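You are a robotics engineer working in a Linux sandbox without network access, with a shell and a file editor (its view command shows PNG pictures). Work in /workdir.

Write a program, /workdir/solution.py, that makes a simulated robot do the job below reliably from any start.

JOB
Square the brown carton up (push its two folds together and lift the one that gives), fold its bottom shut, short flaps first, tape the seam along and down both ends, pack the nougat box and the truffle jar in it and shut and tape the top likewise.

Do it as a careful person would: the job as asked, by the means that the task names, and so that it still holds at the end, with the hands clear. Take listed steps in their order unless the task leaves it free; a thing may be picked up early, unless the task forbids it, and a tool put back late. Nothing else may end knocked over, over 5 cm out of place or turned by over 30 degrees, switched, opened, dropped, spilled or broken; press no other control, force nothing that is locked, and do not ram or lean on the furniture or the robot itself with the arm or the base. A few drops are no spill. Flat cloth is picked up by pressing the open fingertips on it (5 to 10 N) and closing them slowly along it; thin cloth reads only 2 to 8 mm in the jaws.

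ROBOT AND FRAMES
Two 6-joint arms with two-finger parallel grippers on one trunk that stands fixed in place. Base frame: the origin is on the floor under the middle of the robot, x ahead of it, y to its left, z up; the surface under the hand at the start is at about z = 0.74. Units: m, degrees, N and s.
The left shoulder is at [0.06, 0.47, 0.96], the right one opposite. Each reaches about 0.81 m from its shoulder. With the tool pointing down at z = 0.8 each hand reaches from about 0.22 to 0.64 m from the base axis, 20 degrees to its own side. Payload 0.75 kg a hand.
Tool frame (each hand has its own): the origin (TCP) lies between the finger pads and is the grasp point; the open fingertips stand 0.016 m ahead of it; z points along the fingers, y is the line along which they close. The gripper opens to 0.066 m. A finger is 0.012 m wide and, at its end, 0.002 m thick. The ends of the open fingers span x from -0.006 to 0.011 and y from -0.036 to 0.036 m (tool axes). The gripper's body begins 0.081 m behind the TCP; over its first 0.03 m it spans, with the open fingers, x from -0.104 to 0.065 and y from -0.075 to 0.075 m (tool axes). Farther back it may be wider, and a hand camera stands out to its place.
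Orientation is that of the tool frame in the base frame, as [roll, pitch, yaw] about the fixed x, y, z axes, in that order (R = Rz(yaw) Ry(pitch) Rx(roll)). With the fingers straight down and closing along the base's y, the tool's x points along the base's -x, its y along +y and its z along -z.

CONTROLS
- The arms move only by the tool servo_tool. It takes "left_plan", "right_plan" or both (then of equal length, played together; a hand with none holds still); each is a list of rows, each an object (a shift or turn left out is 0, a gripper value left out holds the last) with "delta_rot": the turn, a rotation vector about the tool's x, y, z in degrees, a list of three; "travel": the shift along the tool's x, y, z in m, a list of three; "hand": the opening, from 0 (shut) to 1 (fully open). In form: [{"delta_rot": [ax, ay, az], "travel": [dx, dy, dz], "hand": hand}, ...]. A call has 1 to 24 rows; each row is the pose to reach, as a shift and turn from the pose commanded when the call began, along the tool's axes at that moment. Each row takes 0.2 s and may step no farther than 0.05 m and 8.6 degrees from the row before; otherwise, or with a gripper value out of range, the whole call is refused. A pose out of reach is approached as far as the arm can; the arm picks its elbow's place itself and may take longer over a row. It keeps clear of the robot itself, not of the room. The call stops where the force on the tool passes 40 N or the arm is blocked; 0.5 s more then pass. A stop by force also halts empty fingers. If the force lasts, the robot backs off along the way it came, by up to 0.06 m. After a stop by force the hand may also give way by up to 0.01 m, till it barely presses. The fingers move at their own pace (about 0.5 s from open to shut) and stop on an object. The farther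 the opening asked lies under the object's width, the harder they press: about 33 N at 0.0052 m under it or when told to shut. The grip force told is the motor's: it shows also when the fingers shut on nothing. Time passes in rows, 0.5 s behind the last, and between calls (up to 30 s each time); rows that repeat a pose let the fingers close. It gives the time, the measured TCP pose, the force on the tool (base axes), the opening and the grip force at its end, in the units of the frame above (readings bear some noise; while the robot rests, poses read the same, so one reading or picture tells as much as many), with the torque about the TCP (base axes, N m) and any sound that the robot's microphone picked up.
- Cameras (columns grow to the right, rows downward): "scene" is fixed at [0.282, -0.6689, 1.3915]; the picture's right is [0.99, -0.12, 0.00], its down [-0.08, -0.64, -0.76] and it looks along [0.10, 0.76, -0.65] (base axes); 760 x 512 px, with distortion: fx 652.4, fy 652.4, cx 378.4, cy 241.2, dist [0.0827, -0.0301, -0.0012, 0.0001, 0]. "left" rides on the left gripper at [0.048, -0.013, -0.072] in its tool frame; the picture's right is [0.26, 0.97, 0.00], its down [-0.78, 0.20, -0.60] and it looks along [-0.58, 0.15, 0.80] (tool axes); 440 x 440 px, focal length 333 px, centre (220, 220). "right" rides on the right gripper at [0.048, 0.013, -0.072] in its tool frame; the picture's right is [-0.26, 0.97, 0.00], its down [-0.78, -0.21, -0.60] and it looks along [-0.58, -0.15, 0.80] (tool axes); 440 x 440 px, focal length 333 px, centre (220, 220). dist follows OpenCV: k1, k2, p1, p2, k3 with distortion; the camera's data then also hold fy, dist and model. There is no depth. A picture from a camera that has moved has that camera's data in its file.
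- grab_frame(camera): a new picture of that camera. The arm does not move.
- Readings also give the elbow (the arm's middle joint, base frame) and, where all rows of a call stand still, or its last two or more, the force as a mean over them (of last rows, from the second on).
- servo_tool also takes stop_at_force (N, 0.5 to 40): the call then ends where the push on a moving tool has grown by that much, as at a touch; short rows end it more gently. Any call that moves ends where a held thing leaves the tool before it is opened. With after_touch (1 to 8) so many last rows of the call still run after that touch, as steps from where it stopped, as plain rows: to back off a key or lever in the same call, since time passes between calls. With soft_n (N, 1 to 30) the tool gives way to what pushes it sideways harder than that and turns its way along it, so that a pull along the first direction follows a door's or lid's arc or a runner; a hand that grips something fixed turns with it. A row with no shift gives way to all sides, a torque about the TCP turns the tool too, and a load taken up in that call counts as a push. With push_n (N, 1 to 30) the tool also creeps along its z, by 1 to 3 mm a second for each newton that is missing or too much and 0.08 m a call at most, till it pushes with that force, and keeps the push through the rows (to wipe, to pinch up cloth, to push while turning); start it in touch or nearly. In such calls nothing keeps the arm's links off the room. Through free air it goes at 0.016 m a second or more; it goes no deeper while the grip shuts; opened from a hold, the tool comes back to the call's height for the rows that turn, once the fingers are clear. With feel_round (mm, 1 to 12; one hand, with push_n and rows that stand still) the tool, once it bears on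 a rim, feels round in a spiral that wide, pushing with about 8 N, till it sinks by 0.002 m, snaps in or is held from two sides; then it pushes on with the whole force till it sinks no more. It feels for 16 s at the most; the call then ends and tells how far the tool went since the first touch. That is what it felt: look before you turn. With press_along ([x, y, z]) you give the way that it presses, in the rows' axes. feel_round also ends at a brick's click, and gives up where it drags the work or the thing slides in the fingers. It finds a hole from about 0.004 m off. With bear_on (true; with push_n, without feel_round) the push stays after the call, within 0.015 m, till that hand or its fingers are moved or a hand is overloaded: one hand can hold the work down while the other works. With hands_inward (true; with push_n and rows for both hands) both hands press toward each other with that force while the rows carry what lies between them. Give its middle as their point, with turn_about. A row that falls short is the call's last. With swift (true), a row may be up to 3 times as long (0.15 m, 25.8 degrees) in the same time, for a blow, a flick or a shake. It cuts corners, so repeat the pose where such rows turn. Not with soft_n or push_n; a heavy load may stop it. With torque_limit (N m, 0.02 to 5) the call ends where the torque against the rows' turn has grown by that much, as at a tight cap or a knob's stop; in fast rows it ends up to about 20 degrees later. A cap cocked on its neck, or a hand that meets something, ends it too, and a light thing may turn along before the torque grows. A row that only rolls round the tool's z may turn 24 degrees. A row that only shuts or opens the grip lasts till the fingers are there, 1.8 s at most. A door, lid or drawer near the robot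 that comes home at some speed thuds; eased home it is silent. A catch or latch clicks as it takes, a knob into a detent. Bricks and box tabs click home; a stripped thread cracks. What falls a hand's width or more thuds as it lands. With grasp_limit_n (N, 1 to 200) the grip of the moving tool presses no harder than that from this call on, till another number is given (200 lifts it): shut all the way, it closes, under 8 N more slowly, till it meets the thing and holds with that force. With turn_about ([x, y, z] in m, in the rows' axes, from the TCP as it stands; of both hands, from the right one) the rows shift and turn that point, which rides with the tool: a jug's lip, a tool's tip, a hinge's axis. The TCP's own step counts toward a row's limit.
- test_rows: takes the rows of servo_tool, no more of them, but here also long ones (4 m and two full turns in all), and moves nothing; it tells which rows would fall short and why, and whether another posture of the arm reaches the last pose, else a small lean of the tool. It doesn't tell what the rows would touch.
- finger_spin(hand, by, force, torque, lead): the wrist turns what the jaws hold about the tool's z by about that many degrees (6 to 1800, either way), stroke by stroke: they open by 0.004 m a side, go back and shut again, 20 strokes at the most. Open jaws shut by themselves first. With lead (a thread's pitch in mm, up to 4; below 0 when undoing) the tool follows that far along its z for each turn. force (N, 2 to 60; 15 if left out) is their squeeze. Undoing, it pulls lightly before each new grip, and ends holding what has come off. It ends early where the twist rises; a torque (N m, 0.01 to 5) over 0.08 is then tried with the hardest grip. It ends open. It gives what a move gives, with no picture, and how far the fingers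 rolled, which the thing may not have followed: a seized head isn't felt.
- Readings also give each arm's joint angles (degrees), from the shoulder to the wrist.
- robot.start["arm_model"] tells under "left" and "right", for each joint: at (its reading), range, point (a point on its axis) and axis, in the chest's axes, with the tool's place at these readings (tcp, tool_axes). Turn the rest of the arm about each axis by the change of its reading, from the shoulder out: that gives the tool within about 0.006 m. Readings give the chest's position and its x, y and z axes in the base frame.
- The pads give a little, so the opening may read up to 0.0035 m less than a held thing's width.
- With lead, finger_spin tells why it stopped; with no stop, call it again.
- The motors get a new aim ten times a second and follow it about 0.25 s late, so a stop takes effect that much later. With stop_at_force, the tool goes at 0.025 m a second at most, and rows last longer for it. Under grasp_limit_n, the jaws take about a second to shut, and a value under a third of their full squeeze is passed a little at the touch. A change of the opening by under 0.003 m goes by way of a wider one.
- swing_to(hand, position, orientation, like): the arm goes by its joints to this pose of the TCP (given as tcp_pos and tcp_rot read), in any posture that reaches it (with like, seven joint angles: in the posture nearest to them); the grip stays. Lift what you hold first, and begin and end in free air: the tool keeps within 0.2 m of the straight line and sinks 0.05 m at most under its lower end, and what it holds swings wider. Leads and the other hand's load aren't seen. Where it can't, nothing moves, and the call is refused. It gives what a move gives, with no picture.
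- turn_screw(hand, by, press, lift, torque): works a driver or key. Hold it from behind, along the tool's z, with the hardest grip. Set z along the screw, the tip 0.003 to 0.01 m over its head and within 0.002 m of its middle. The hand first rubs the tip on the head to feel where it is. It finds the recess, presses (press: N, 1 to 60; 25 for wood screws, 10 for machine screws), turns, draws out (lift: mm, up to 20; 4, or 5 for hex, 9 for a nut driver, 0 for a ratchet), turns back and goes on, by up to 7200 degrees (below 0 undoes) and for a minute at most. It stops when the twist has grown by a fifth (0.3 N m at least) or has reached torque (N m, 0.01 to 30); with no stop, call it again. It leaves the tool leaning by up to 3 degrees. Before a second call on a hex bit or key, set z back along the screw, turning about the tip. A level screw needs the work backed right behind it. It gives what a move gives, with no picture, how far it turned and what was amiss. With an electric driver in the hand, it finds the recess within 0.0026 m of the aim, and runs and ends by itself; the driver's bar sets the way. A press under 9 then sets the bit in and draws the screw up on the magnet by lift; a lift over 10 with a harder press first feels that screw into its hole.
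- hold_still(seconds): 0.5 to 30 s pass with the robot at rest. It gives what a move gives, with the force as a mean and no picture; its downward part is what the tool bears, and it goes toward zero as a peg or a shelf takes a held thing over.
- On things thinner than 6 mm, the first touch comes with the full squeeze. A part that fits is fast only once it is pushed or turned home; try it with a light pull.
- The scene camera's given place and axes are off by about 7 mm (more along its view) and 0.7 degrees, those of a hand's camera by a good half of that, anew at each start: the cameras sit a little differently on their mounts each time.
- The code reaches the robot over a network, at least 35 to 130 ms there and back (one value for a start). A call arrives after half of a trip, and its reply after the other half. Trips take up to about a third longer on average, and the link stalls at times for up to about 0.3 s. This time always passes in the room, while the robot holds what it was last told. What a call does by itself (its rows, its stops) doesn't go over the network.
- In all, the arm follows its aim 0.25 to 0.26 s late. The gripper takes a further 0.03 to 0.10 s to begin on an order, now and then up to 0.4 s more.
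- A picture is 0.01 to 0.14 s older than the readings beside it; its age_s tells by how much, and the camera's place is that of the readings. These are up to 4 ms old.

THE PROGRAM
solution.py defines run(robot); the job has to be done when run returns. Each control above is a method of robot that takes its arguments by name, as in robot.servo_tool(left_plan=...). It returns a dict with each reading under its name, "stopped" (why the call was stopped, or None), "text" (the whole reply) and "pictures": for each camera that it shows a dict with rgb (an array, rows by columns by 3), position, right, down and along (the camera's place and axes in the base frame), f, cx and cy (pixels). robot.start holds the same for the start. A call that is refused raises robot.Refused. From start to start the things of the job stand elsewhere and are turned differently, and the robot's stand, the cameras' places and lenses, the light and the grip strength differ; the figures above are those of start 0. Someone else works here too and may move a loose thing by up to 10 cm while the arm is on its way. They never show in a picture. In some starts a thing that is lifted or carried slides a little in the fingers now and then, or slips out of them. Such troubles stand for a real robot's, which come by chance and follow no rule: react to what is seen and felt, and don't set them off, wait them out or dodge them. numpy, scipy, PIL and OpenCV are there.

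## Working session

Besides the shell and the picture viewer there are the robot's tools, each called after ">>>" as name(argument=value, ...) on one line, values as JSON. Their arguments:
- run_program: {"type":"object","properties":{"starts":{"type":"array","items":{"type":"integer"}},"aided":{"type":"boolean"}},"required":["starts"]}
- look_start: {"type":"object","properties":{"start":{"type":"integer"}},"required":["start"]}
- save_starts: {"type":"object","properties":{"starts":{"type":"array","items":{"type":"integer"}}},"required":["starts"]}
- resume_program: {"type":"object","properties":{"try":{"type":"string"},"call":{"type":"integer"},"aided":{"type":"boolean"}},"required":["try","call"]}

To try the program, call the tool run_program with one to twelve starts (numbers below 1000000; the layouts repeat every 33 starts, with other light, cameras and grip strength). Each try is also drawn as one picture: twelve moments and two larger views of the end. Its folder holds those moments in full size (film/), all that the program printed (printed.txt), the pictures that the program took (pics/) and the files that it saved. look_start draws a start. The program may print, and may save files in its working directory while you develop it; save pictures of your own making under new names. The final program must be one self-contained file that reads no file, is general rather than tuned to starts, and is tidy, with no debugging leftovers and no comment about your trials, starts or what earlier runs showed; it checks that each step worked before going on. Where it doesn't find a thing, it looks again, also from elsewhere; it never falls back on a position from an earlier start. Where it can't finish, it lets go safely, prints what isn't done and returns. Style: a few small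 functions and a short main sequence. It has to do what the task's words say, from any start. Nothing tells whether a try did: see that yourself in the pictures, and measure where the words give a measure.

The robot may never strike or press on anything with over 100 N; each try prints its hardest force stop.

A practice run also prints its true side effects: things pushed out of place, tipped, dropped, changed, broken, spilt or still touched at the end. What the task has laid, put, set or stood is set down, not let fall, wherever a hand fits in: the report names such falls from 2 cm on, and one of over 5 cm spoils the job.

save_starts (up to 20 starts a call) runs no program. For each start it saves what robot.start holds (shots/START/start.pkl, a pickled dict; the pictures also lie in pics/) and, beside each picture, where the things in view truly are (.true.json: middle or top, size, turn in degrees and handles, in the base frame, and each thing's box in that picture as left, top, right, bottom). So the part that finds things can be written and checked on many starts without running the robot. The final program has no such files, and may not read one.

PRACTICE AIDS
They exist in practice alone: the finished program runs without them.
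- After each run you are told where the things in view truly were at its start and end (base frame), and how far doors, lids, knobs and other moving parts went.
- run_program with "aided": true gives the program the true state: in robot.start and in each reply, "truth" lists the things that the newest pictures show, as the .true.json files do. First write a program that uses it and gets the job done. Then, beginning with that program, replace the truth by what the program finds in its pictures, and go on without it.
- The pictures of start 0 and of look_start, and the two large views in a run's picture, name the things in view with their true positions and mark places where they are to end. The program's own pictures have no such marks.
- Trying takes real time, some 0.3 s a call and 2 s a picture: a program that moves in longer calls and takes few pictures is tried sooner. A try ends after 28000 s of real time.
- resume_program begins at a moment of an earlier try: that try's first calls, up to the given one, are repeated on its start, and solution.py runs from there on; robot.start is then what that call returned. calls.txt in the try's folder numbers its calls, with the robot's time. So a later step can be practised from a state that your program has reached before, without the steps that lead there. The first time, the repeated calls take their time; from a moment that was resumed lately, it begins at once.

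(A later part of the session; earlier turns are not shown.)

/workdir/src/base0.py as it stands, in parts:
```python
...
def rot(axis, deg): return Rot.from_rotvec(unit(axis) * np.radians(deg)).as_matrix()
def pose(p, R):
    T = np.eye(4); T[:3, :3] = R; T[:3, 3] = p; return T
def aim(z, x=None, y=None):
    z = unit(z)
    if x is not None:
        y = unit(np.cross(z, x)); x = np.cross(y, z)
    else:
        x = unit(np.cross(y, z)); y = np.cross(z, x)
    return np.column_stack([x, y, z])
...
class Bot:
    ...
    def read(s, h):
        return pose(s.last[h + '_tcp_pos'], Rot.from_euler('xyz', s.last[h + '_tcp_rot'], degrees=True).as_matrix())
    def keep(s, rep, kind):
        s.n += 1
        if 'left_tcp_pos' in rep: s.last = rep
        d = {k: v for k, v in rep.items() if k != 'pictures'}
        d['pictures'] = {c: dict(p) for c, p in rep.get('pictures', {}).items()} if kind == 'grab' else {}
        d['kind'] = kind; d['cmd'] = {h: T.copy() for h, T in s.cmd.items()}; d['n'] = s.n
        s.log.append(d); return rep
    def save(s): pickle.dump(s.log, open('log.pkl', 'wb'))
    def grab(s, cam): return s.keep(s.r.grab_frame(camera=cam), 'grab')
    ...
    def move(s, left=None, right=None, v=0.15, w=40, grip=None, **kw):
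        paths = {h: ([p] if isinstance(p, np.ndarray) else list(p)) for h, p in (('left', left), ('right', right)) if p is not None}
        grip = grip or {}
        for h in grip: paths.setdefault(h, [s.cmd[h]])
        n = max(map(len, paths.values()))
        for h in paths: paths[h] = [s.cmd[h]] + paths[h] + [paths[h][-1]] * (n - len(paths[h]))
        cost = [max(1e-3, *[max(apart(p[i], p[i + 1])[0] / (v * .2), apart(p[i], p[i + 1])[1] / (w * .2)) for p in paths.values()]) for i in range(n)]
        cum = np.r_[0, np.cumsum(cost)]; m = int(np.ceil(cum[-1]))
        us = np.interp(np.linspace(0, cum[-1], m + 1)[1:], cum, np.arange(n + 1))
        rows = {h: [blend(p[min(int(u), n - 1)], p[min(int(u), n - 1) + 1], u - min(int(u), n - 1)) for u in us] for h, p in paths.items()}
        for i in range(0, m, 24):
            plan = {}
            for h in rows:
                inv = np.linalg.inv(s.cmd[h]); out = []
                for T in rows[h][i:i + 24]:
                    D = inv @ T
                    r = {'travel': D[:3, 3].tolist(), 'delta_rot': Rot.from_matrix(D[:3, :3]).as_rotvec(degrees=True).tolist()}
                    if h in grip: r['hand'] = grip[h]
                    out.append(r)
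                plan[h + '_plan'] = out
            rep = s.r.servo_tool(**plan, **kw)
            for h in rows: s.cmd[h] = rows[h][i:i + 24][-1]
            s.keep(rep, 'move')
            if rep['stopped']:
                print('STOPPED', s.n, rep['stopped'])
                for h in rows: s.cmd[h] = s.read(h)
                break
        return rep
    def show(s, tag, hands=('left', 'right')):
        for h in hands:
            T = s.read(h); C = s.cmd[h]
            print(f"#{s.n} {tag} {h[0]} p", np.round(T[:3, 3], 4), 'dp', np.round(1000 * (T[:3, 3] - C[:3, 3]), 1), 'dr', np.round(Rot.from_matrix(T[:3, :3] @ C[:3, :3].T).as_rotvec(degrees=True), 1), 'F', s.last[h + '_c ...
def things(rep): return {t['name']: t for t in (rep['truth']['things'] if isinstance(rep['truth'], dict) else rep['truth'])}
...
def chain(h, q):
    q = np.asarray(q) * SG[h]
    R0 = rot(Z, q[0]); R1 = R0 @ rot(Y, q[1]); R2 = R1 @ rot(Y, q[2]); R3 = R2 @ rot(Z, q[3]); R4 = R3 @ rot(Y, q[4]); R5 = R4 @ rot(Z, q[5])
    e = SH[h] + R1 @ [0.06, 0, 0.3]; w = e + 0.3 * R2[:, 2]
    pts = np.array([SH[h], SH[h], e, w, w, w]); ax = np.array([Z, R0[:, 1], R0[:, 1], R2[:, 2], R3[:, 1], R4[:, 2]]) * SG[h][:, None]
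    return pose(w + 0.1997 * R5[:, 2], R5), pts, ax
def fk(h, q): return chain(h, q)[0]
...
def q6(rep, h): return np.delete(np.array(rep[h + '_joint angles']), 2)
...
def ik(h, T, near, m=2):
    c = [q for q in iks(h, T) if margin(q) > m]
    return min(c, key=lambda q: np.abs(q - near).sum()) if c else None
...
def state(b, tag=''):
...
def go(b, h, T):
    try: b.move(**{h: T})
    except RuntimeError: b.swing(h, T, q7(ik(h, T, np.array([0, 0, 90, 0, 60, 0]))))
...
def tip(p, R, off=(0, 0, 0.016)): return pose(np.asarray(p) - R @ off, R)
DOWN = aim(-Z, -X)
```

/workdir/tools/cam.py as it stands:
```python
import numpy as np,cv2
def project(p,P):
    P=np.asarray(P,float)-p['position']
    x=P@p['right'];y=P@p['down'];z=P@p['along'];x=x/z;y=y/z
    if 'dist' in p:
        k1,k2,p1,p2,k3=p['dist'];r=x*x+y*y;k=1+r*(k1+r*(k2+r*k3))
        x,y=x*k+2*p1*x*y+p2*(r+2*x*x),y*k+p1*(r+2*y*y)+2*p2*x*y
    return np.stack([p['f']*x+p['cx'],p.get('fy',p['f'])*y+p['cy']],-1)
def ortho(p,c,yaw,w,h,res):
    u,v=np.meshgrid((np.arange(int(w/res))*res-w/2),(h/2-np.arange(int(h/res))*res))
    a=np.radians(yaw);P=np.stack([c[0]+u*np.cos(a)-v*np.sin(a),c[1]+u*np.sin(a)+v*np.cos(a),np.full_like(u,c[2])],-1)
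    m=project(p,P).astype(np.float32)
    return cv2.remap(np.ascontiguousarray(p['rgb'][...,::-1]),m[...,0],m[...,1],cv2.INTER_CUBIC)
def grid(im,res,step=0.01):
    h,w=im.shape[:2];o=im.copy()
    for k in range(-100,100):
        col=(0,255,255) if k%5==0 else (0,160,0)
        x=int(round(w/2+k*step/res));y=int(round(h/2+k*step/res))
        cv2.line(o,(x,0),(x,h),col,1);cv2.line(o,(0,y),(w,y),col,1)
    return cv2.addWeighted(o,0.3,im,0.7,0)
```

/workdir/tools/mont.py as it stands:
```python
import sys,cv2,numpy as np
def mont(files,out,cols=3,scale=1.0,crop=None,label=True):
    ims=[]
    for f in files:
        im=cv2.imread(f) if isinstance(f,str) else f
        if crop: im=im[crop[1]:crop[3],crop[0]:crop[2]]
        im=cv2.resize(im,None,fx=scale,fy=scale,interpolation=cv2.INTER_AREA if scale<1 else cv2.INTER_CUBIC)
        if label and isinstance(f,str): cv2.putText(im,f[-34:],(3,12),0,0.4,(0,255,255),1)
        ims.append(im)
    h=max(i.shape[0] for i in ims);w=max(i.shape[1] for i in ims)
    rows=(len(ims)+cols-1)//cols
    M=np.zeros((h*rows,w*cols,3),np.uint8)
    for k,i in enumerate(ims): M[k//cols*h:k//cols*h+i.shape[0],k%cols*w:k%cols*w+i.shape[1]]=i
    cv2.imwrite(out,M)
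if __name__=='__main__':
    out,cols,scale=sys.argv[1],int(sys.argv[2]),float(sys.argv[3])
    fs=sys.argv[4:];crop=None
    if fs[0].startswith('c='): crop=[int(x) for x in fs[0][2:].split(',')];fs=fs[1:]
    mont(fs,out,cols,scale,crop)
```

>>> run_program(starts=[26], aided=true)

```text
start 26: the program ran to its end; ended at 76 s after 44 calls; force stops 0; side effects: order right is still touched; order nougat was dropped, not set down; nougat box was let fall 8 cm into its place; truffle jar was let fall 3 cm into its place; picture: runs/006_start26/film.png
truly, at the start (base frame, m): brown carton middle [0.455, 0.02, 0.742], turned -90.0 degrees; nougat box middle [0.508, 0.251, 0.757], turned -147.0 degrees; brown carton inside top [0.41, 0.02, 0.813], turned -90.0 degrees; truffle jar middle [0.363, -0.264, 0.776], turned -54.0 degrees; brown carton back bottom flap middle [0.369, -0.12, 0.751], turned to 0.0 degrees (shut 90.0, open 0.0); brown carton left bottom flap middle [0.373, 0.05, 0.748], turned to 0.0 degrees (shut 90.0, open 0.0); brown carton front bottom flap middle [0.369, 0.02, 0.742], turned to 0.0 degrees (shut 90.0, open 0.0); brown carton left wall middle [0.455, 0.05, 0.748], turned to 2.0 degrees (shut 90.0, open 0.0); brown carton back wall middle [0.455, -0.12, 0.751], turned to 178.0 degrees (shut 90.0, open 0.0); brown carton right wall middle [0.455, -0.15, 0.744], turned to 2.0 degrees (shut 90.0, open 0.0); brown carton left top flap middle [0.537, 0.05, 0.748], turned to 0.0 degrees (shut 90.0, open 0.0); brown carton back top flap middle [0.541, -0.12, 0.751], turned to 0.0 degrees (shut 90.0, open 0.0); brown carton right top flap middle [0.537, -0.15, 0.744], turned to -0.0 degrees (shut 90.0, open 0.0);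 brown carton front top flap middle [0.541, 0.02, 0.742], turned to 0.0 degrees (shut 90.0, open 0.0); red tape gun middle [0.489, -0.416, 0.769], turned 10.0 degrees
truly, at the end (base frame, m): brown carton middle [0.457, 0.025, 0.763], turned -91.0 degrees; nougat box middle [0.481, 0.333, 0.757], turned -158.0 degrees; brown carton inside top [0.413, 0.041, 0.833], turned -91.0 degrees; truffle jar middle [0.358, -0.244, 0.776], turned -56.0 degrees; brown carton right wall middle [0.455, -0.141, 0.802], turned to 2.2 degrees (shut 90.0, open 0.0); brown carton left wall middle [0.458, 0.056, 0.763], turned to 2.2 degrees (shut 90.0, open 0.0); brown carton back wall middle [0.455, -0.11, 0.802], turned to 177.8 degrees (shut 90.0, open 0.0); brown carton right top flap middle [0.537, -0.142, 0.802], turned to -0.0 degrees (shut 90.0, open 0.0); brown carton left top flap middle [0.54, 0.054, 0.763], turned to 0.0 degrees (shut 90.0, open 0.0); brown carton back top flap middle [0.542, -0.111, 0.802], turned to 0.0 degrees (shut 90.0, open 0.0); brown carton left bottom flap middle [0.375, 0.057, 0.763], turned to 0.0 degrees (shut 90.0, open 0.0); brown carton back bottom flap middle [0.369, -0.109, 0.802], turned to 0.0 degrees (shut 90.0, open 0.0); brown carton front top flap middle [0.544, 0.024, 0.763], turned to -0.0 degrees (shut 90.0, open 0.0); brown carton front bottom flap middle [0.371, 0.026, 0.763], turned to -0.0 degrees (shut 90.0, open 0.0); red tape gun middle [0.489, -0.416, 0.769], turned 10.0 degrees; leaflet middle [0.824, -0.05, 0.873], turned -90.0 degrees
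truly, parts that move: brown carton back bottom flap turns from 90 (shut) to 0 (open) degrees: 0 at the start, 0 to 0 on the way, 0 at the end; brown carton left bottom flap turns from 90 (shut) to 0 (open) degrees: 0 at the start, 0 to 0 on the way, 0 at the end; brown carton front bottom flap turns from 90 (shut) to 0 (open) degrees: 0 at the start, 0 to 0 on the way, -0 at the end; brown carton left wall turns from 90 (shut) to 0 (open) degrees: 2 at the start, 2 to 2.2 on the way, 2.2 at the end; brown carton back wall turns from 90 (shut) to 0 (open) degrees: 178 at the start, 177.8 to 178 on the way, 177.8 at the end; brown carton right wall turns from 90 (shut) to 0 (open) degrees: 2 at the start, 2 to 2.2 on the way, 2.2 at the end; brown carton left top flap turns from 90 (shut) to 0 (open) degrees: 0 at the start, 0 to 0 on the way, 0 at the end; brown carton back top flap turns from 90 (shut) to 0 (open) degrees: 0 at the start, 0 to 0 on the way, 0 at the end
```

```bash
cd /workdir; cat runs/006_start26/out.txt | head -36; ls runs/006_start26/pics/*.png | tail -n +4 | head -6 | xargs python3 tools/mont.py view/a.jpg 3 0.7
```

```text
#2 grip l p [0.5091 0.2489 0.7673] dp [ 1.1 -2.1  3.3] dr [-0.6 -0.2 -0.1] F [-6.3, 2.3, 4.4] gap 0.0499
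#2 grip r p [ 0.365  -0.2609  0.8045] dp [2.  3.1 4.5] dr [ 0.8 -0.3  0.1] F [1.5, 0.9, 7.2] gap 0.0508
STOPPED 3 stopped in row 9 (right hand): the held thing left the tool; the commanded pose is now the measured one
#9 z0.755 l p [0.4568 0.1484 0.768 ] dp [1.8 2.1 1.7] dr [0.4 0.  0.1] F [-5.1, 2.3, 4.7] gap 0.0
#9 z0.755 r p [ 0.4574 -0.2373  0.7773] dp [ 2.4 -0.9  1.1] dr [-0.2  0.  -0.3] F [-2.6, -0.4, 2.6] gap 0.0281
#10 z0.750 l p [0.4572 0.1481 0.7631] dp [2.2 1.8 1.8] dr [0.3 0.  0.2] F [-5.3, 4.4, 4.4] gap 0.0
#10 z0.750 r p [ 0.4561 -0.2368  0.7715] dp [ 1.1 -0.4  0.3] dr [-0.3  0.4 -0.4] F [-6.6, -2.1, 4.2] gap 0.0281
#11 z0.746 l p [0.4576 0.1479 0.7597] dp [2.6 1.6 2.4] dr [0.3 0.  0.3] F [-7.0, 3.0, 4.7] gap 0.0
#11 z0.746 r p [ 0.4559 -0.2366  0.7682] dp [ 0.9 -0.2  1. ] dr [-0.2  0.2 -0.3] F [-5.9, -1.9, 3.9] gap 0.0281
#12 z0.743 l p [0.4574 0.1483 0.7562] dp [2.4 2.  1.9] dr [0.3 0.  0.3] F [-5.0, 3.2, 4.7] gap 0.0
#12 z0.743 r p [ 0.4556 -0.237   0.7654] dp [ 0.6 -0.6  1.2] dr [-0.3  0.3 -0.3] F [-6.6, -2.6, 5.0] gap 0.0281
#13 z0.740 l p [0.4579 0.1479 0.7534] dp [2.9 1.6 2.1] dr [0.3 0.  0.3] F [-6.3, 3.0, 4.1] gap 0.0
#13 z0.740 r p [ 0.4552 -0.2371  0.7627] dp [ 0.2 -0.7  1.5] dr [-0.3  0.3 -0.3] F [-6.7, -2.0, 4.6] gap 0.0281
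#14 z0.737 l p [0.4582 0.1479 0.7506] dp [3.2 1.6 2.3] dr [0.3 0.  0.2] F [-6.4, 3.4, 4.4] gap 0.0
#14 z0.737 r p [ 0.4559 -0.2372  0.7621] dp [ 0.9 -0.8  3.9] dr [-0.3  0.4 -0.3] F [-11.3, -3.7, 10.3] gap 0.0276
#15 z0.734 l p [0.4587 0.1474 0.7505] dp [3.7 1.1 5.2] dr [ 0.  -0.3  0.1] F [-10.3, 7.0, 10.7] gap 0.0
#15 z0.734 r p [ 0.4563 -0.2375  0.7617] dp [ 1.3 -1.1  6.5] dr [ 0.   0.6 -0.4] F [-14.6, -6.4, 15.9] gap 0.0269
#16 z0.731 l p [0.4589 0.1474 0.7502] dp [3.9 1.1 7.9] dr [-0.2 -0.3 -0.1] F [-11.3, 7.8, 14.4] gap 0.0
#16 z0.731 r p [ 0.4565 -0.2375  0.7611] dp [ 1.5 -1.1  8.9] dr [ 0.2  0.8 -0.6] F [-16.8, -8.6, 22.1] gap 0.0267
#17 z0.738 l p [0.4588 0.1474 0.7504] dp [3.8 1.1 1.1] dr [-0.3 -0.   0.1] F [-2.8, 2.2, 5.0] gap 0.0
#17 z0.738 r p [ 0.4564 -0.2374  0.7612] dp [ 1.4 -1.   2. ] dr [ 0.3  0.9 -0.6] F [-10.2, -6.6, 12.6] gap 0.0267
#21 in l p [0.4599 0.137  0.7515] dp [4.9 3.7 2.2] dr [ 0.  -0.1  0.2] F [-6.1, 3.6, 4.9] gap 0.0
#21 in r p [ 0.4557 -0.217   0.7624] dp [ 0.7 -0.6  1.2] dr [-0.3  0.2  0. ] F [-7.8, -2.2, 4.5] gap 0.0281
#21 t=28  a=2 ([0.455, 0.023, 0.742], -90.0, 0) 
#22 t=29 cmd 6 a=2 ([0.455, 0.023, 0.742], -91.0, 0) 
#23 t=30 cmd 12 a=2 ([0.455, 0.023, 0.745], -90.0, 2) 
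#24 t=31 cmd 20 a=2 ([0.455, 0.024, 0.751], -90.0, 5) 
#25 t=31 pic a=2 ([0.455, 0.024, 0.751], -90.0, 5) 
#26 t=32 cmd 30 a=2 ([0.455, 0.026, 0.758], -91.0, 9) 
#27 t=34 cmd 45 a=2 ([0.455, 0.029, 0.769], -91.0, 16) 
#28 t=35 cmd 60 a=2 ([0.455, 0.032, 0.779], -91.0, 22) 
#29 t=37 cmd 75 a=2 ([0.455, 0.036, 0.788], -91.0, 28) 
#30 t=38 cmd 90 a=2 ([0.458, 0.04, 0.796], -90.0, 33) 
#31 t=38 pic a=2 ([0.458, 0.04, 0.796], -90.0, 33) 
#32 t=40 cmd 60 a=2 ([0.457, 0.032, 0.781], -90.0, 23) 
#33 t=42 cmd 30 a=2 ([0.457, 0.025, 0.764], -90.0, 13) 
```

View /workdir/view/a.jpg

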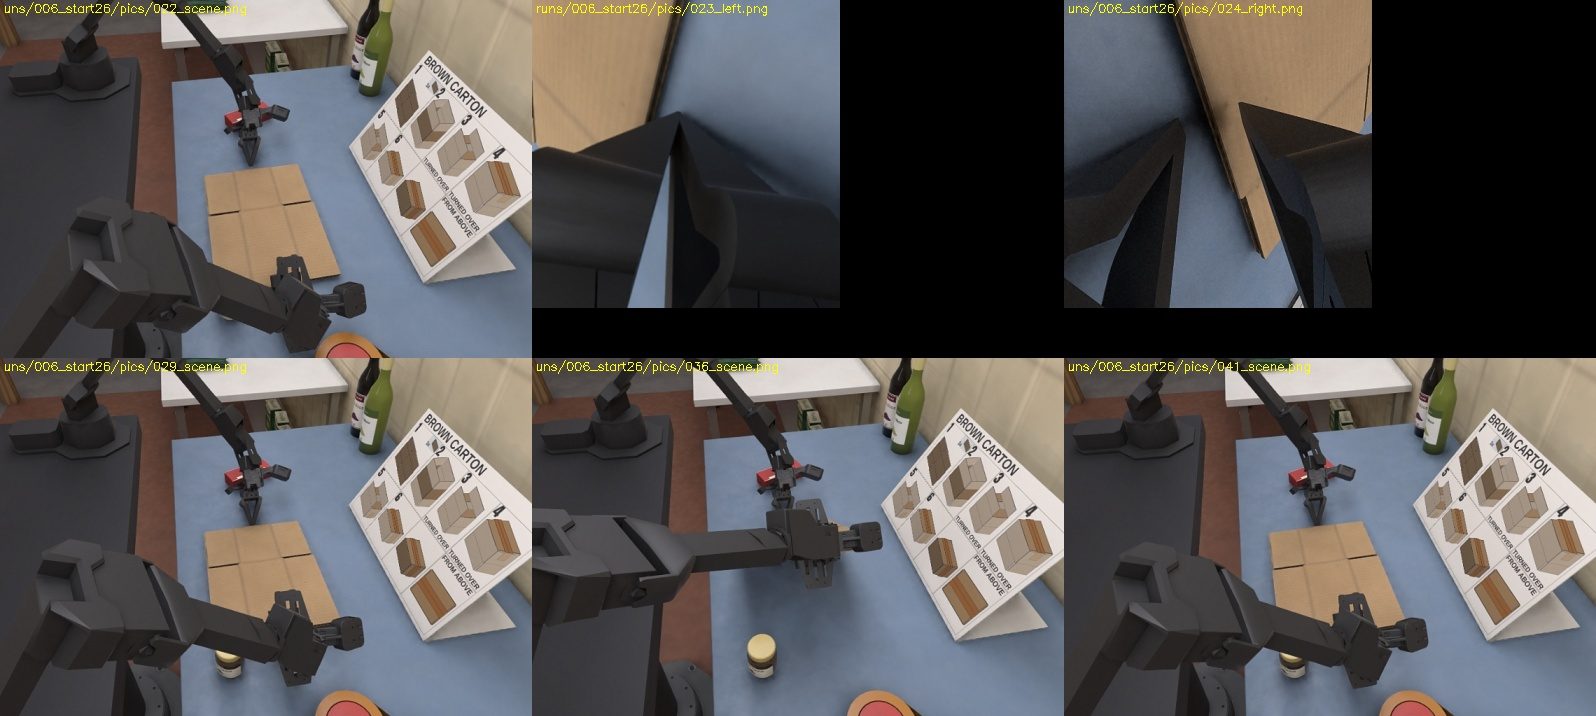

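```bash
cd /workdir; cat > exp/e3.py <<'E'
def run(robot):
    b = Bot(robot)
    try:
        T = things(robot.start)
        j = np.array(T['truffle jar']['centre']); j[2] = 0.78
        n = np.array(T['nougat box']['centre']); n[2] = 0.76; Rn = rot(Z, (T['nougat box']['yaw'] + 90) % 180 - 90) @ DOWN
        b.move(left=[pose(n + .12 * Z, Rn), pose(n, Rn)], right=[pose(j + .1 * Z, DOWN), pose(j, DOWN)])
        b.move(grip={'left': 0, 'right': 0}); b.show('grip')
        j2 = np.array([0.33, -0.55, 0.78]); n2 = np.array([0.45, 0.5, 0.76])
        b.move(left=[pose(n + .1 * Z, Rn), pose(n2 + .1 * Z, DOWN), pose(n2, DOWN)], right=[pose(j + .1 * Z, DOWN), pose(j2 + .1 * Z, DOWN), pose(j2, DOWN)])
        b.move(grip={'left': 1, 'right': 1})
        b.move(left=pose(n2 + .2 * Z, DOWN), right=pose(j2 + .15 * Z, DOWN))
        RL = aim([0, -1, -0.9], -X); RR = aim([0, 0.2, -1], -Y)
        b.move(grip={'left': 0, 'right': 1})
        L = lambda y, z: tip([0.455, y, z], RL)
        Rp = lambda y, z, R=RR: tip([0.455, y, z], R, [-0.007, 0, 0.008])
        go(b, 'left', L(0.135, 0.85)); go(b, 'right', Rp(-0.235, 0.85))
        b.move(left=L(0.135, 0.737), right=Rp(-0.235, 0.748)); b.show('down')
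        b.move(left=L(0.12, 0.737), right=Rp(-0.222, 0.748), v=0.03); b.show('in'); state(b)
        b.grab('scene'); a0 = 2.4
        def arc(a):
            r = np.radians(a); d = -0.07 * (1 - np.cos(r))
            return L(0.12 + d, 0.737), Rp(d - 0.08 - 0.14 * np.cos(r) + 0.004 * (a < 25), 0.743 + 0.14 * np.sin(r))
        for a in (6, 12, 20, 30, 45, 30, 15, 45, 60, 75, 90, 75, 60, 45):
            P = [arc(x) for x in np.linspace(a0, a, 6)[1:]]; a0 = a
            b.move(left=[p[0] for p in P], right=[p[1] for p in P], v=0.05); state(b, f'cmd {a}')
            if a in (20, 90): b.grab('scene'); b.show('')
        for i in range(2): b.keep(robot.hold_still(seconds=10), 'h'); state(b)
        b.grab('scene')
    finally:
        b.save()
E
cat src/base0.py exp/e3.py > solution.py
```

```text
(no output)
```

>>> run_program(starts=[26], aided=true)

```text
start 26: the program ran to its end; ended at 68 s after 30 calls; force stops 9, the hardest at 46 N; side effects: order nougat is still touched; picture: runs/007_start26/film.png
truly, at the start (base frame, m): brown carton middle [0.455, 0.02, 0.742], turned -90.0 degrees; nougat box middle [0.508, 0.251, 0.757], turned -147.0 degrees; brown carton inside top [0.41, 0.02, 0.813], turned -90.0 degrees; truffle jar middle [0.363, -0.264, 0.776], turned -54.0 degrees; brown carton back bottom flap middle [0.369, -0.12, 0.751], turned to 0.0 degrees (shut 90.0, open 0.0); brown carton left bottom flap middle [0.373, 0.05, 0.748], turned to 0.0 degrees (shut 90.0, open 0.0); brown carton front bottom flap middle [0.369, 0.02, 0.742], turned to 0.0 degrees (shut 90.0, open 0.0); brown carton left wall middle [0.455, 0.05, 0.748], turned to 2.0 degrees (shut 90.0, open 0.0); brown carton back wall middle [0.455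, -0.12, 0.751], turned to 178.0 degrees (shut 90.0, open 0.0); brown carton right wall middle [0.455, -0.15, 0.744], turned to 2.0 degrees (shut 90.0, open 0.0); brown carton left top flap middle [0.537, 0.05, 0.748], turned to 0.0 degrees (shut 90.0, open 0.0); brown carton back top flap middle [0.541, -0.12, 0.751], turned to 0.0 degrees (shut 90.0, open 0.0); brown carton right top flap middle [0.537, -0.15, 0.744], turned to -0.0 degrees (shut 90.0, open 0.0); brown carton front top flap middle [0.541, 0.02, 0.742], turned to 0.0 degrees (shut 90.0, open 0.0); red tape gun middle [0.489, -0.416, 0.769], turned 10.0 degrees
truly, at the end (base frame, m): brown carton middle [0.455, 0.02, 0.742], turned -90.0 degrees; nougat box middle [0.527, 0.199, 0.768], turned -146.0 degrees; brown carton inside top [0.41, 0.02, 0.813], turned -90.0 degrees; truffle jar middle [0.329, -0.322, 0.766], turned -32.0 degrees; brown carton left wall middle [0.455, 0.05, 0.748], turned to 2.0 degrees (shut 90.0, open 0.0); brown carton left top flap middle [0.537, 0.05, 0.748], turned to 0.0 degrees (shut 90.0, open 0.0); brown carton front top flap middle [0.541, 0.02, 0.742], turned to 0.0 degrees (shut 90.0, open 0.0); brown carton right wall middle [0.455, -0.15, 0.744], turned to 2.0 degrees (shut 90.0, open 0.0); brown carton left bottom flap middle [0.373, 0.05, 0.748], turned to 0.0 degrees (shut 90.0, open 0.0); brown carton back wall middle [0.455, -0.12, 0.751], turned to 178.0 degrees (shut 90.0, open 0.0); brown carton front bottom flap middle [0.369, 0.02, 0.742], turned to 0.0 degrees (shut 90.0, open 0.0); brown carton right bottom flap middle [0.373, -0.15, 0.744], turned to -0.0 degrees (shut 90.0, open 0.0); brown carton right top flap middle [0.537, -0.15, 0.744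], turned to -0.0 degrees (shut 90.0, open 0.0); brown carton back bottom flap middle [0.369, -0.12, 0.751], turned to 0.0 degrees (shut 90.0, open 0.0); brown carton back top flap middle [0.541, -0.12, 0.751], turned to 0.0 degrees (shut 90.0, open 0.0); red tape gun middle [0.489, -0.416, 0.769], turned 10.0 degrees
truly, parts that move: brown carton back bottom flap turns from 90 (shut) to 0 (open) degrees: 0 at the start, 0 to 0 on the way, 0 at the end; brown carton left bottom flap turns from 90 (shut) to 0 (open) degrees: 0 at the start, 0 to 0 on the way, 0 at the end; brown carton front bottom flap turns from 90 (shut) to 0 (open) degrees: 0 at the start, 0 to 0 on the way, 0 at the end; brown carton left wall turns from 90 (shut) to 0 (open) degrees: 2 at the start, 2 to 2 on the way, 2 at the end; brown carton back wall turns from 90 (shut) to 0 (open) degrees: 178 at the start, 178 to 178 on the way, 178 at the end; brown carton right wall turns from 90 (shut) to 0 (open) degrees: 2 at the start, 2 to 2 on the way, 2 at the end; brown carton left top flap turns from 90 (shut) to 0 (open) degrees: 0 at the start, 0 to 0 on the way, 0 at the end; brown carton back top flap turns from 90 (shut) to 0 (open) degrees: 0 at the start, 0 to 0 on the way, 0 at the end
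```

```bash
cd /workdir; cat > tools/last.sh <<'E'
#!/bin/bash
# usage: last.sh cols scale [pattern]
cd /workdir; d=$(ls -d runs/* | tail -1); echo $d; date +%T; cat $d/out.txt | cut -c1-200 | tail -${4:-60}
ls $d/pics/*${3:-}.png | grep -v '/000_' | head -${5:-12} | xargs python3 tools/mont.py view/a.jpg ${1:-3} ${2:-0.7}
E
chmod +x tools/last.sh; tools/last.sh 2 0.7
```

```text
runs/007_start26
11:43:18
STOPPED 1 stopped in row 14 (right hand): the force on the tool passed its limit at 46 N (the readings are from after the stop); the commanded pose is now the measured one
#2 grip l p [0.507  0.2509 0.794 ] dp [0.4 0.2 0.4] dr [ 0.1 -0.1 -0.1] F [4.0, -1.9, -5.4] gap 0.0
#2 grip r p [ 0.3746 -0.2565  0.8284] dp [-0.7 -0.5  0.2] dr [-0.1  0.2  0.1] F [1.9, 0.6, -0.9] gap 0.0
STOPPED 9 stopped in row 4 (left hand): the force on the tool passed its limit at 40 N (the readings are from after the stop); the commanded pose is now the measured one
#9 down l p [0.4602 0.1448 0.782 ] dp [0. 0. 0.] dr [0. 0. 0.] F [7.5, -3.7, 1.0] gap 0.0
#9 down r p [ 0.4523 -0.2445  0.7665] dp [0. 0. 0.] dr [0. 0. 0.] F [2.5, 0.6, -4.9] gap 0.0658
STOPPED 10 stopped in row 7 (left hand): the force on the tool passed its limit at 40 N (the readings are from after the stop); the commanded pose is now the measured one
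#10 in l p [0.4725 0.137  0.7838] dp [0. 0. 0.] dr [0. 0. 0.] F [-1.7, 0.0, 3.4] gap 0.0
#10 in r p [ 0.4566 -0.2315  0.7655] dp [0. 0. 0.] dr [0. 0. 0.] F [0.2, 0.4, -0.4] gap 0.0658
#10 t=23  a=2 ([0.455, 0.02, 0.742], -90.0, 0) 
STOPPED 12 stopped in row 5 (left hand): the force on the tool passed its limit at 40 N (the readings are from after the stop); the commanded pose is now the measured one
#12 t=25 cmd 6 a=2 ([0.455, 0.02, 0.742], -90.0, 0) 
STOPPED 13 stopped in row 6 (left hand): the force on the tool passed its limit at 40 N (the readings are from after the stop); the commanded pose is now the measured one
#13 t=27 cmd 12 a=2 ([0.455, 0.02, 0.742], -90.0, 0) 
STOPPED 14 stopped in row 6 (left hand): the force on the tool passed its limit at 40 N (the readings are from after the stop); the commanded pose is now the measured one
#14 t=29 cmd 20 a=2 ([0.455, 0.02, 0.742], -90.0, 0) 
#15  l p [0.4775 0.1328 0.7842] dp [0. 0. 0.] dr [0. 0. 0.] F [-3.7, 0.8, 3.4] gap 0.0
#15  r p [ 0.4521 -0.2266  0.7721] dp [0. 0. 0.] dr [0. 0. 0.] F [3.9, 1.4, 3.6] gap 0.0658
STOPPED 16 stopped in row 7 (left hand): the force on the tool passed its limit at 40 N (the readings are from after the stop); the commanded pose is now the measured one
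#16 t=31 cmd 30 a=2 ([0.455, 0.02, 0.742], -90.0, 0) 
STOPPED 17 stopped in row 7 (left hand): the force on the tool passed its limit at 40 N (the readings are from after the stop); the commanded pose is now the measured one
#17 t=33 cmd 45 a=2 ([0.455, 0.02, 0.742], -90.0, 0) 
#18 t=35 cmd 30 a=2 ([0.455, 0.02, 0.742], -90.0, 0) 
#19 t=36 cmd 15 a=2 ([0.455, 0.02, 0.742], -90.0, 0) 
STOPPED 20 stopped in row 7 (left hand): the force on the tool passed its limit at 40 N (the readings are from after the stop); the commanded pose is now the measured one
#20 t=39 cmd 45 a=2 ([0.455, 0.02, 0.742], -90.0, 0) 
#21 t=41 cmd 60 a=2 ([0.455, 0.02, 0.742], -90.0, 0) 
#22 t=42 cmd 75 a=2 ([0.455, 0.02, 0.742], -90.0, 0) 
#23 t=43 cmd 90 a=2 ([0.455, 0.02, 0.742], -90.0, 0) 
#24  l p [0.4904 0.0794 0.7825] dp [35.4 17.5 34.8] dr [-1.8 -5.7  1.3] F [-7.0, 12.8, 30.4] gap 0.0
#24  r p [ 0.453  -0.1631  0.8867] dp [-2.  -4.7 -2.8] dr [-0.2  0.7 -0.3] F [-10.2, -6.3, -0.2] gap 0.0658
#25 t=44 cmd 75 a=2 ([0.455, 0.02, 0.742], -90.0, 0) 
#26 t=45 cmd 60 a=2 ([0.455, 0.02, 0.742], -90.0, 0) 
#27 t=47 cmd 45 a=2 ([0.455, 0.02, 0.742], -90.0, 0) 
#28 t=57  a=2 ([0.455, 0.02, 0.742], -90.0, 0) 
#29 t=68  a=2 ([0.455, 0.02, 0.742], -90.0, 0) 
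```

View /workdir/view/a.jpg

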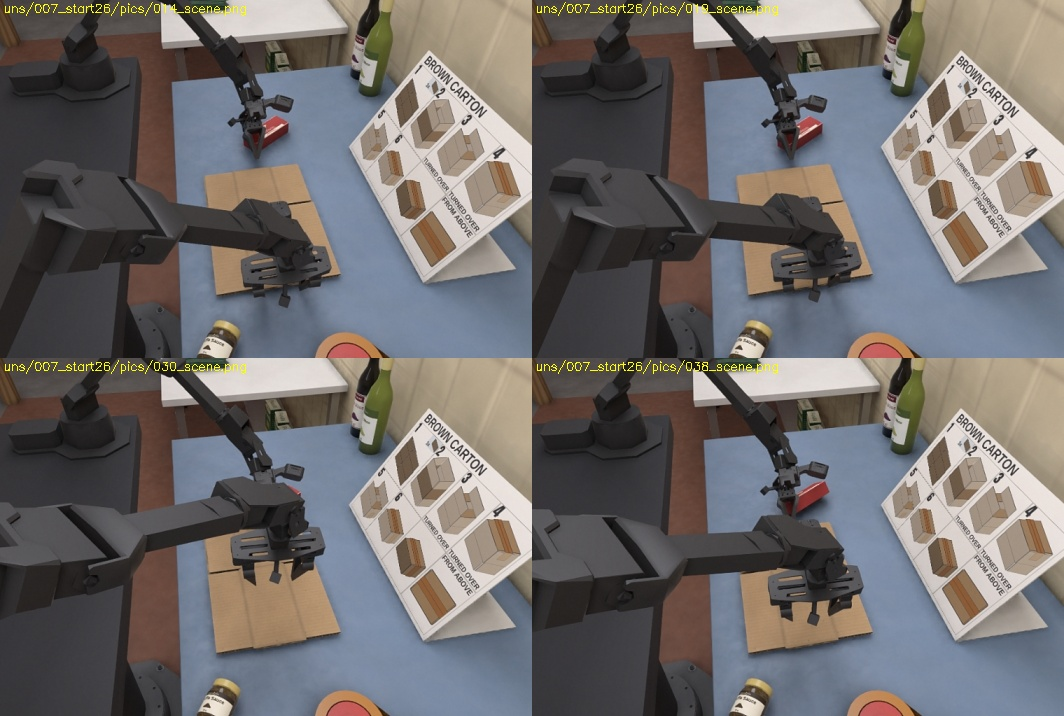

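```bash
cd /workdir; python3 - <<'E'
s=open('src/base0.py').read()
s=s.replace("""                for h in rows: s.cmd[h] = s.read(h)
                break""","""                for h in rows: s.cmd[h] = s.read(h)
                if 'stop_at_force' not in kw: s.grab('scene'); s.show('stop'); raise ValueError('stopped')
                break""")
open('src/base0.py','w').write(s)
s=open('exp/e3.py').read()
s=s.replace("b.move(left=[pose(n + .12 * Z, Rn), pose(n, Rn)], right=[pose(j + .1 * Z, DOWN), pose(j, DOWN)])","b.move(left=pose(n + .06 * Z, Rn), right=pose(j + .07 * Z, DOWN)); b.move(left=pose(n, Rn), right=pose(j, DOWN), v=.05)")
open('exp/e3.py','w').write(s)
E
cat src/base0.py exp/e3.py > solution.py
```

```text
(no output)
```

>>> run_program(starts=[26], aided=true)

```text
start 26: the program ran to its end; ended at 64 s after 31 calls; force stops 0; side effects: order is still touched; order right is still touched; picture: runs/008_start26/film.png
truly, at the start (base frame, m): brown carton middle [0.455, 0.02, 0.742], turned -90.0 degrees; nougat box middle [0.508, 0.251, 0.757], turned -147.0 degrees; brown carton inside top [0.41, 0.02, 0.813], turned -90.0 degrees; truffle jar middle [0.363, -0.264, 0.776], turned -54.0 degrees; brown carton back bottom flap middle [0.369, -0.12, 0.751], turned to 0.0 degrees (shut 90.0, open 0.0); brown carton left bottom flap middle [0.373, 0.05, 0.748], turned to 0.0 degrees (shut 90.0, open 0.0); brown carton front bottom flap middle [0.369, 0.02, 0.742], turned to 0.0 degrees (shut 90.0, open 0.0); brown carton left wall middle [0.455, 0.05, 0.748], turned to 2.0 degrees (shut 90.0, open 0.0); brown carton back wall middle [0.455, -0.12, 0.751], turned to 178.0 degrees (shut 90.0, open 0.0); brown carton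 right wall middle [0.455, -0.15, 0.744], turned to 2.0 degrees (shut 90.0, open 0.0); brown carton left top flap middle [0.537, 0.05, 0.748], turned to 0.0 degrees (shut 90.0, open 0.0); brown carton back top flap middle [0.541, -0.12, 0.751], turned to 0.0 degrees (shut 90.0, open 0.0); brown carton right top flap middle [0.537, -0.15, 0.744], turned to -0.0 degrees (shut 90.0, open 0.0); brown carton front top flap middle [0.541, 0.02, 0.742], turned to 0.0 degrees (shut 90.0, open 0.0); red tape gun middle [0.489, -0.416, 0.769], turned 10.0 degrees
truly, at the end (base frame, m): brown carton middle [0.46, 0.014, 0.769], turned -91.0 degrees; nougat box middle [0.451, 0.496, 0.757], turned -178.0 degrees; brown carton inside top [0.416, 0.033, 0.838], turned -91.0 degrees; brown carton right wall middle [0.458, -0.15, 0.816], turned to 2.0 degrees (shut 90.0, open 0.0); brown carton left wall middle [0.46, 0.045, 0.767], turned to 2.0 degrees (shut 90.0, open 0.0); brown carton left top flap middle [0.543, 0.044, 0.767], turned to 0.0 degrees (shut 90.0, open 0.0); brown carton back wall middle [0.458, -0.119, 0.814], turned to 178.0 degrees (shut 90.0, open 0.0); brown carton right top flap middle [0.54, -0.15, 0.816], turned to -0.0 degrees (shut 90.0, open 0.0); brown carton right bottom flap middle [0.376, -0.148, 0.816], turned to -0.0 degrees (shut 90.0, open 0.0); brown carton left bottom flap middle [0.378, 0.046, 0.767], turned to 0.0 degrees (shut 90.0, open 0.0); brown carton back top flap middle [0.545, -0.12, 0.814], turned to 0.0 degrees (shut 90.0, open 0.0); brown carton back bottom flap middle [0.372, -0.117, 0.815], turned to 0.0 degrees (shut 90.0, open 0.0); brown carton front bottom flap middle [0.374, 0.015, 0.769], turned to 0.0 degrees (shut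 90.0, open 0.0); red tape gun middle [0.489, -0.416, 0.769], turned 10.0 degrees; leaflet middle [0.824, -0.05, 0.873], turned -90.0 degrees
truly, parts that move: brown carton back bottom flap turns from 90 (shut) to 0 (open) degrees: 0 at the start, 0 to 0 on the way, 0 at the end; brown carton left bottom flap turns from 90 (shut) to 0 (open) degrees: 0 at the start, 0 to 0 on the way, 0 at the end; brown carton front bottom flap turns from 90 (shut) to 0 (open) degrees: 0 at the start, 0 to 0 on the way, 0 at the end; brown carton left wall turns from 90 (shut) to 0 (open) degrees: 2 at the start, 2 to 2 on the way, 2 at the end; brown carton back wall turns from 90 (shut) to 0 (open) degrees: 178 at the start, 178 to 178 on the way, 178 at the end; brown carton right wall turns from 90 (shut) to 0 (open) degrees: 2 at the start, 2 to 2 on the way, 2 at the end; brown carton left top flap turns from 90 (shut) to 0 (open) degrees: 0 at the start, 0 to 0 on the way, 0 at the end; brown carton back top flap turns from 90 (shut) to 0 (open) degrees: 0 at the start, 0 to 0 on the way, 0 at the end
```

```bash
cd /workdir; tools/last.sh 2 0.6
```

```text
runs/008_start26
11:47:29
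#3 grip l p [0.5089 0.2484 0.7641] dp [ 0.9 -2.6  4.1] dr [-0.6 -0.2 -0.1] F [-7.3, 3.8, 4.8] gap 0.0497
#3 grip r p [ 0.3654 -0.2603  0.7851] dp [2.4 3.7 5.1] dr [ 0.7 -0.4 -0.1] F [0.1, 0.0, 6.1] gap 0.0506
#10 down l p [0.454  0.1436 0.7507] dp [-1.  -3.3  3. ] dr [-0.3  0.4  0. ] F [-5.5, 3.3, 4.3] gap 0.0
#10 down r p [ 0.4565 -0.24    0.7599] dp [1.5 3.4 5.4] dr [ 0.5 -0.3 -0.2] F [2.6, -0.3, 2.8] gap 0.0655
#11 in l p [0.4553 0.1308 0.7505] dp [ 0.3 -1.1  2.8] dr [-0.3  0.1  0.1] F [-5.4, 3.6, 4.5] gap 0.0
#11 in r p [ 0.4573 -0.2372  0.7588] dp [ 2.3 -6.8  4.3] dr [ 0.2  0.2 -1.7] F [-9.8, -7.8, 8.8] gap 0.0651
#11 t=24  a=2 ([0.455, 0.017, 0.742], -90.0, 0) 
#13 t=26 cmd 6 a=2 ([0.455, 0.017, 0.742], -91.0, 0) 
#14 t=27 cmd 12 a=2 ([0.455, 0.017, 0.744], -91.0, 1) 
#15 t=28 cmd 20 a=2 ([0.455, 0.017, 0.749], -91.0, 4) 
#16  l p [0.4568 0.1311 0.7503] dp [1.8 3.4 2.6] dr [-0.2  0.1  0.5] F [-6.8, 4.8, 6.0] gap 0.0
#16  r p [ 0.4522 -0.2278  0.7862] dp [ -2.8  -7.6 -11.2] dr [-0.6  1.7 -1. ] F [-1.3, -2.2, -6.0] gap 0.0655
#17 t=29 cmd 30 a=2 ([0.455, 0.015, 0.755], -91.0, 8) 
#18 t=30 cmd 45 a=2 ([0.459, 0.014, 0.764], -91.0, 13) 
#19 t=32 cmd 30 a=2 ([0.459, 0.014, 0.761], -91.0, 11) 
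#20 t=33 cmd 15 a=2 ([0.458, 0.017, 0.751], -90.0, 5) 
#21 t=35 cmd 45 a=2 ([0.456, 0.014, 0.765], -91.0, 13) 
#22 t=36 cmd 60 a=2 ([0.464, 0.013, 0.772], -91.0, 17) 
#23 t=38 cmd 75 a=2 ([0.477, 0.011, 0.777], -92.0, 20) 
#24 t=39 cmd 90 a=2 ([0.489, 0.009, 0.782], -92.0, 23) 
#25  l p [0.5009 0.1144 0.7503] dp [45.9 52.5  2.6] dr [ 0.5 -1.3  6. ] F [-7.5, 24.6, 11.2] gap 0.0
#25  r p [ 0.4842 -0.2142  0.892 ] dp [ 29.2 -55.8   2.5] dr [-2.1 -0.6 -2.3] F [-11.3, -24.6, 7.5] gap 0.0655
#26 t=40 cmd 75 a=2 ([0.484, 0.01, 0.778], -93.0, 21) 
#27 t=41 cmd 60 a=2 ([0.472, 0.012, 0.774], -92.0, 18) 
#28 t=42 cmd 45 a=2 ([0.462, 0.014, 0.77], -91.0, 16) 
#29 t=53  a=2 ([0.461, 0.014, 0.769], -91.0, 15) 
#30 t=64  a=2 ([0.46, 0.014, 0.769], -91.0, 15) 
```

View /workdir/view/a.jpg

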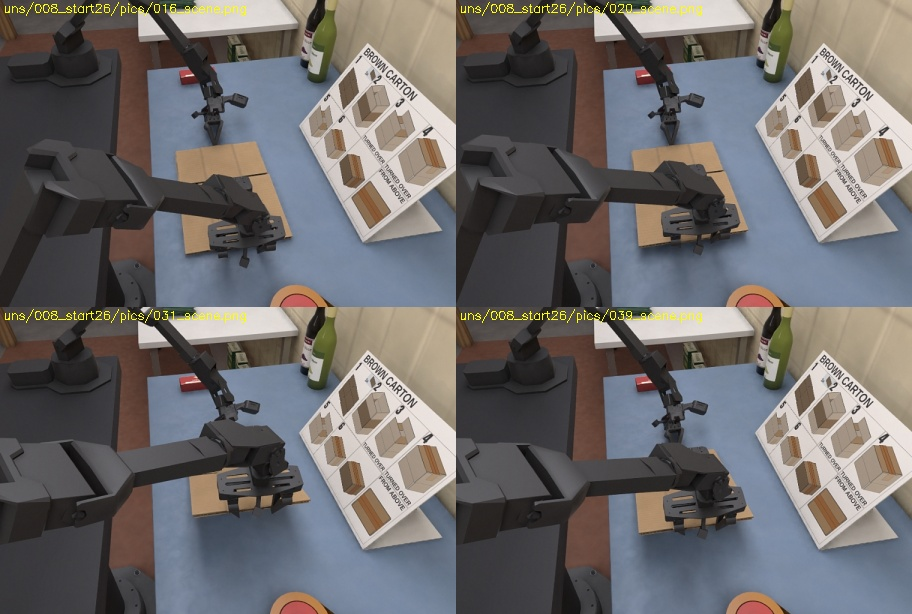

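```bash
cd /workdir; cat > exp/an3.py <<'E'
exec(open('/workdir/tools/fit0.py').read())
for h in('left','right'):
    A=[];B=[]
    for run in sys.argv[1:]:
      for l in pickle.load(open(run+'/log.pkl','rb')):
        if l['kind']!='move' or l['stopped']:continue
        q=q6(l,h);T=pose(l[h+'_tcp_pos'],Rot.from_euler('xyz',l[h+'_tcp_rot'],degrees=True).as_matrix())
        qc=ik(h,l['cmd'][h],q,-5);_,pt,ax=chain(h,q)
        tau=np.cross(ax,T[:3,3]-pt)@l[h+'_contact_force']+ax@l[h+'_wrist_torque']
        A.append(np.radians(q-qc));B.append(tau)
    A=np.array(A);B=np.array(B)
    for j in range(6):
        k=np.polyfit(B[:,j],A[:,j],1);print(h,j,'K %.1f off %.2f deg, res %.2f deg, tau range'%(1/k[0],np.degrees(k[1]),np.degrees((A[:,j]-np.polyval(k,B[:,j])).std())),B[:,j].min().round(2),B[:,j].max().round(2),'free',np.abs(B[:9,j]).max().round(2))
E
python3 exp/an3.py runs/008_start26
```

```text
left 0 K 81.6 off -0.18 deg, res 0.62 deg, tau range -8.48 1.02 free 1.02
left 1 K 393.9 off 0.11 deg, res 0.39 deg, tau range -6.2 2.04 free 6.2
left 2 K 314.7 off -0.26 deg, res 0.30 deg, tau range -3.19 3.09 free 2.63
left 3 K 103.4 off 0.31 deg, res 0.42 deg, tau range -1.41 0.59 free 0.56
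left 4 K 229.0 off 0.04 deg, res 0.22 deg, tau range -2.61 1.86 free 1.86
left 5 K 173.0 off -0.10 deg, res 0.45 deg, tau range -0.25 0.05 free 0.06
right 0 K 69.0 off 0.09 deg, res 0.38 deg, tau range -7.02 0.51 free 0.51
right 1 K 210.6 off 0.31 deg, res 0.55 deg, tau range -7.31 3.48 free 7.31
right 2 K 224.4 off -0.14 deg, res 0.31 deg, tau range -2.66 4.52 free 3.1
right 3 K 54.2 off 0.72 deg, res 0.55 deg, tau range -2.99 0.32 free 0.32
right 4 K 813.7 off 0.44 deg, res 0.48 deg, tau range -1.13 4.25 free 1.64
right 5 K 12.5 off -0.23 deg, res 0.60 deg, tau range -0.47 0.12 free 0.07
```

```bash
cd /workdir; cat >> src/base0.py <<'E'
KJ = np.array([70, 250, 220, 55, 100, 15.])
def loaded(h, T, F, near):
    q = ik(h, T, near, -5); _, pt, ax = chain(h, q)
    return fk(h, q + np.degrees(np.cross(ax, T[:3, 3] - pt) @ F / KJ))
def ld(b, h, T, F): return loaded(h, T, np.asarray(F, float), q6(b.last, h))
E
sed -i "s/'a=%d'/'a=%.1f'/" src/base0.py
cat > exp/e4.py <<'E'
def alpha(b):
    T = things(b.log[-1]); return next(t['now'] if 'back' not in n else 180 - t['now'] for n, t in T.items() if 'wall' in n)
def run(robot):
    b = Bot(robot)
    try:
        RL = aim([0, -1, -0.9], -X); RR = aim([0, 1, -0.9], -X)
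        b.move(grip={'left': 0, 'right': 0})
        L = lambda y, z: tip([0.455, y, z], RL)
        Rp = lambda y, z, R=RR: tip([0.455, y, z], R)
        go(b, 'left', L(0.135, 0.85)); go(b, 'right', Rp(-0.235, 0.85)); b.grab('scene')
        for z in (0.743, 0.7445, 0.746, 0.7475):
            b.move(left=L(0.135, 0.738), right=Rp(-0.235, z + .005)); b.move(left=L(0.13, 0.737), right=Rp(-0.23, z), v=.03); b.show('down', ['right'])
            b.move(left=L(0.12, 0.737), right=Rp(-0.22, z), v=0.03); state(b)
            b.grab('right')
            for F in (10, 20, 30):
                b.move(left=ld(b, 'left', L(0.12, 0.737), -F * Y), right=ld(b, 'right', Rp(-0.22, z), F * Y), v=0.04); state(b, f'F {F}')
                if alpha(b) > 4: break
            b.show('F'); b.grab('right'); b.grab('left')
            if alpha(b) > 4: break
            b.move(left=L(0.135, 0.737), right=Rp(-0.235, z), v=0.05)
    finally:
        b.save()
E
cat src/base0.py exp/e4.py > solution.py
```

```text
(no output)
```

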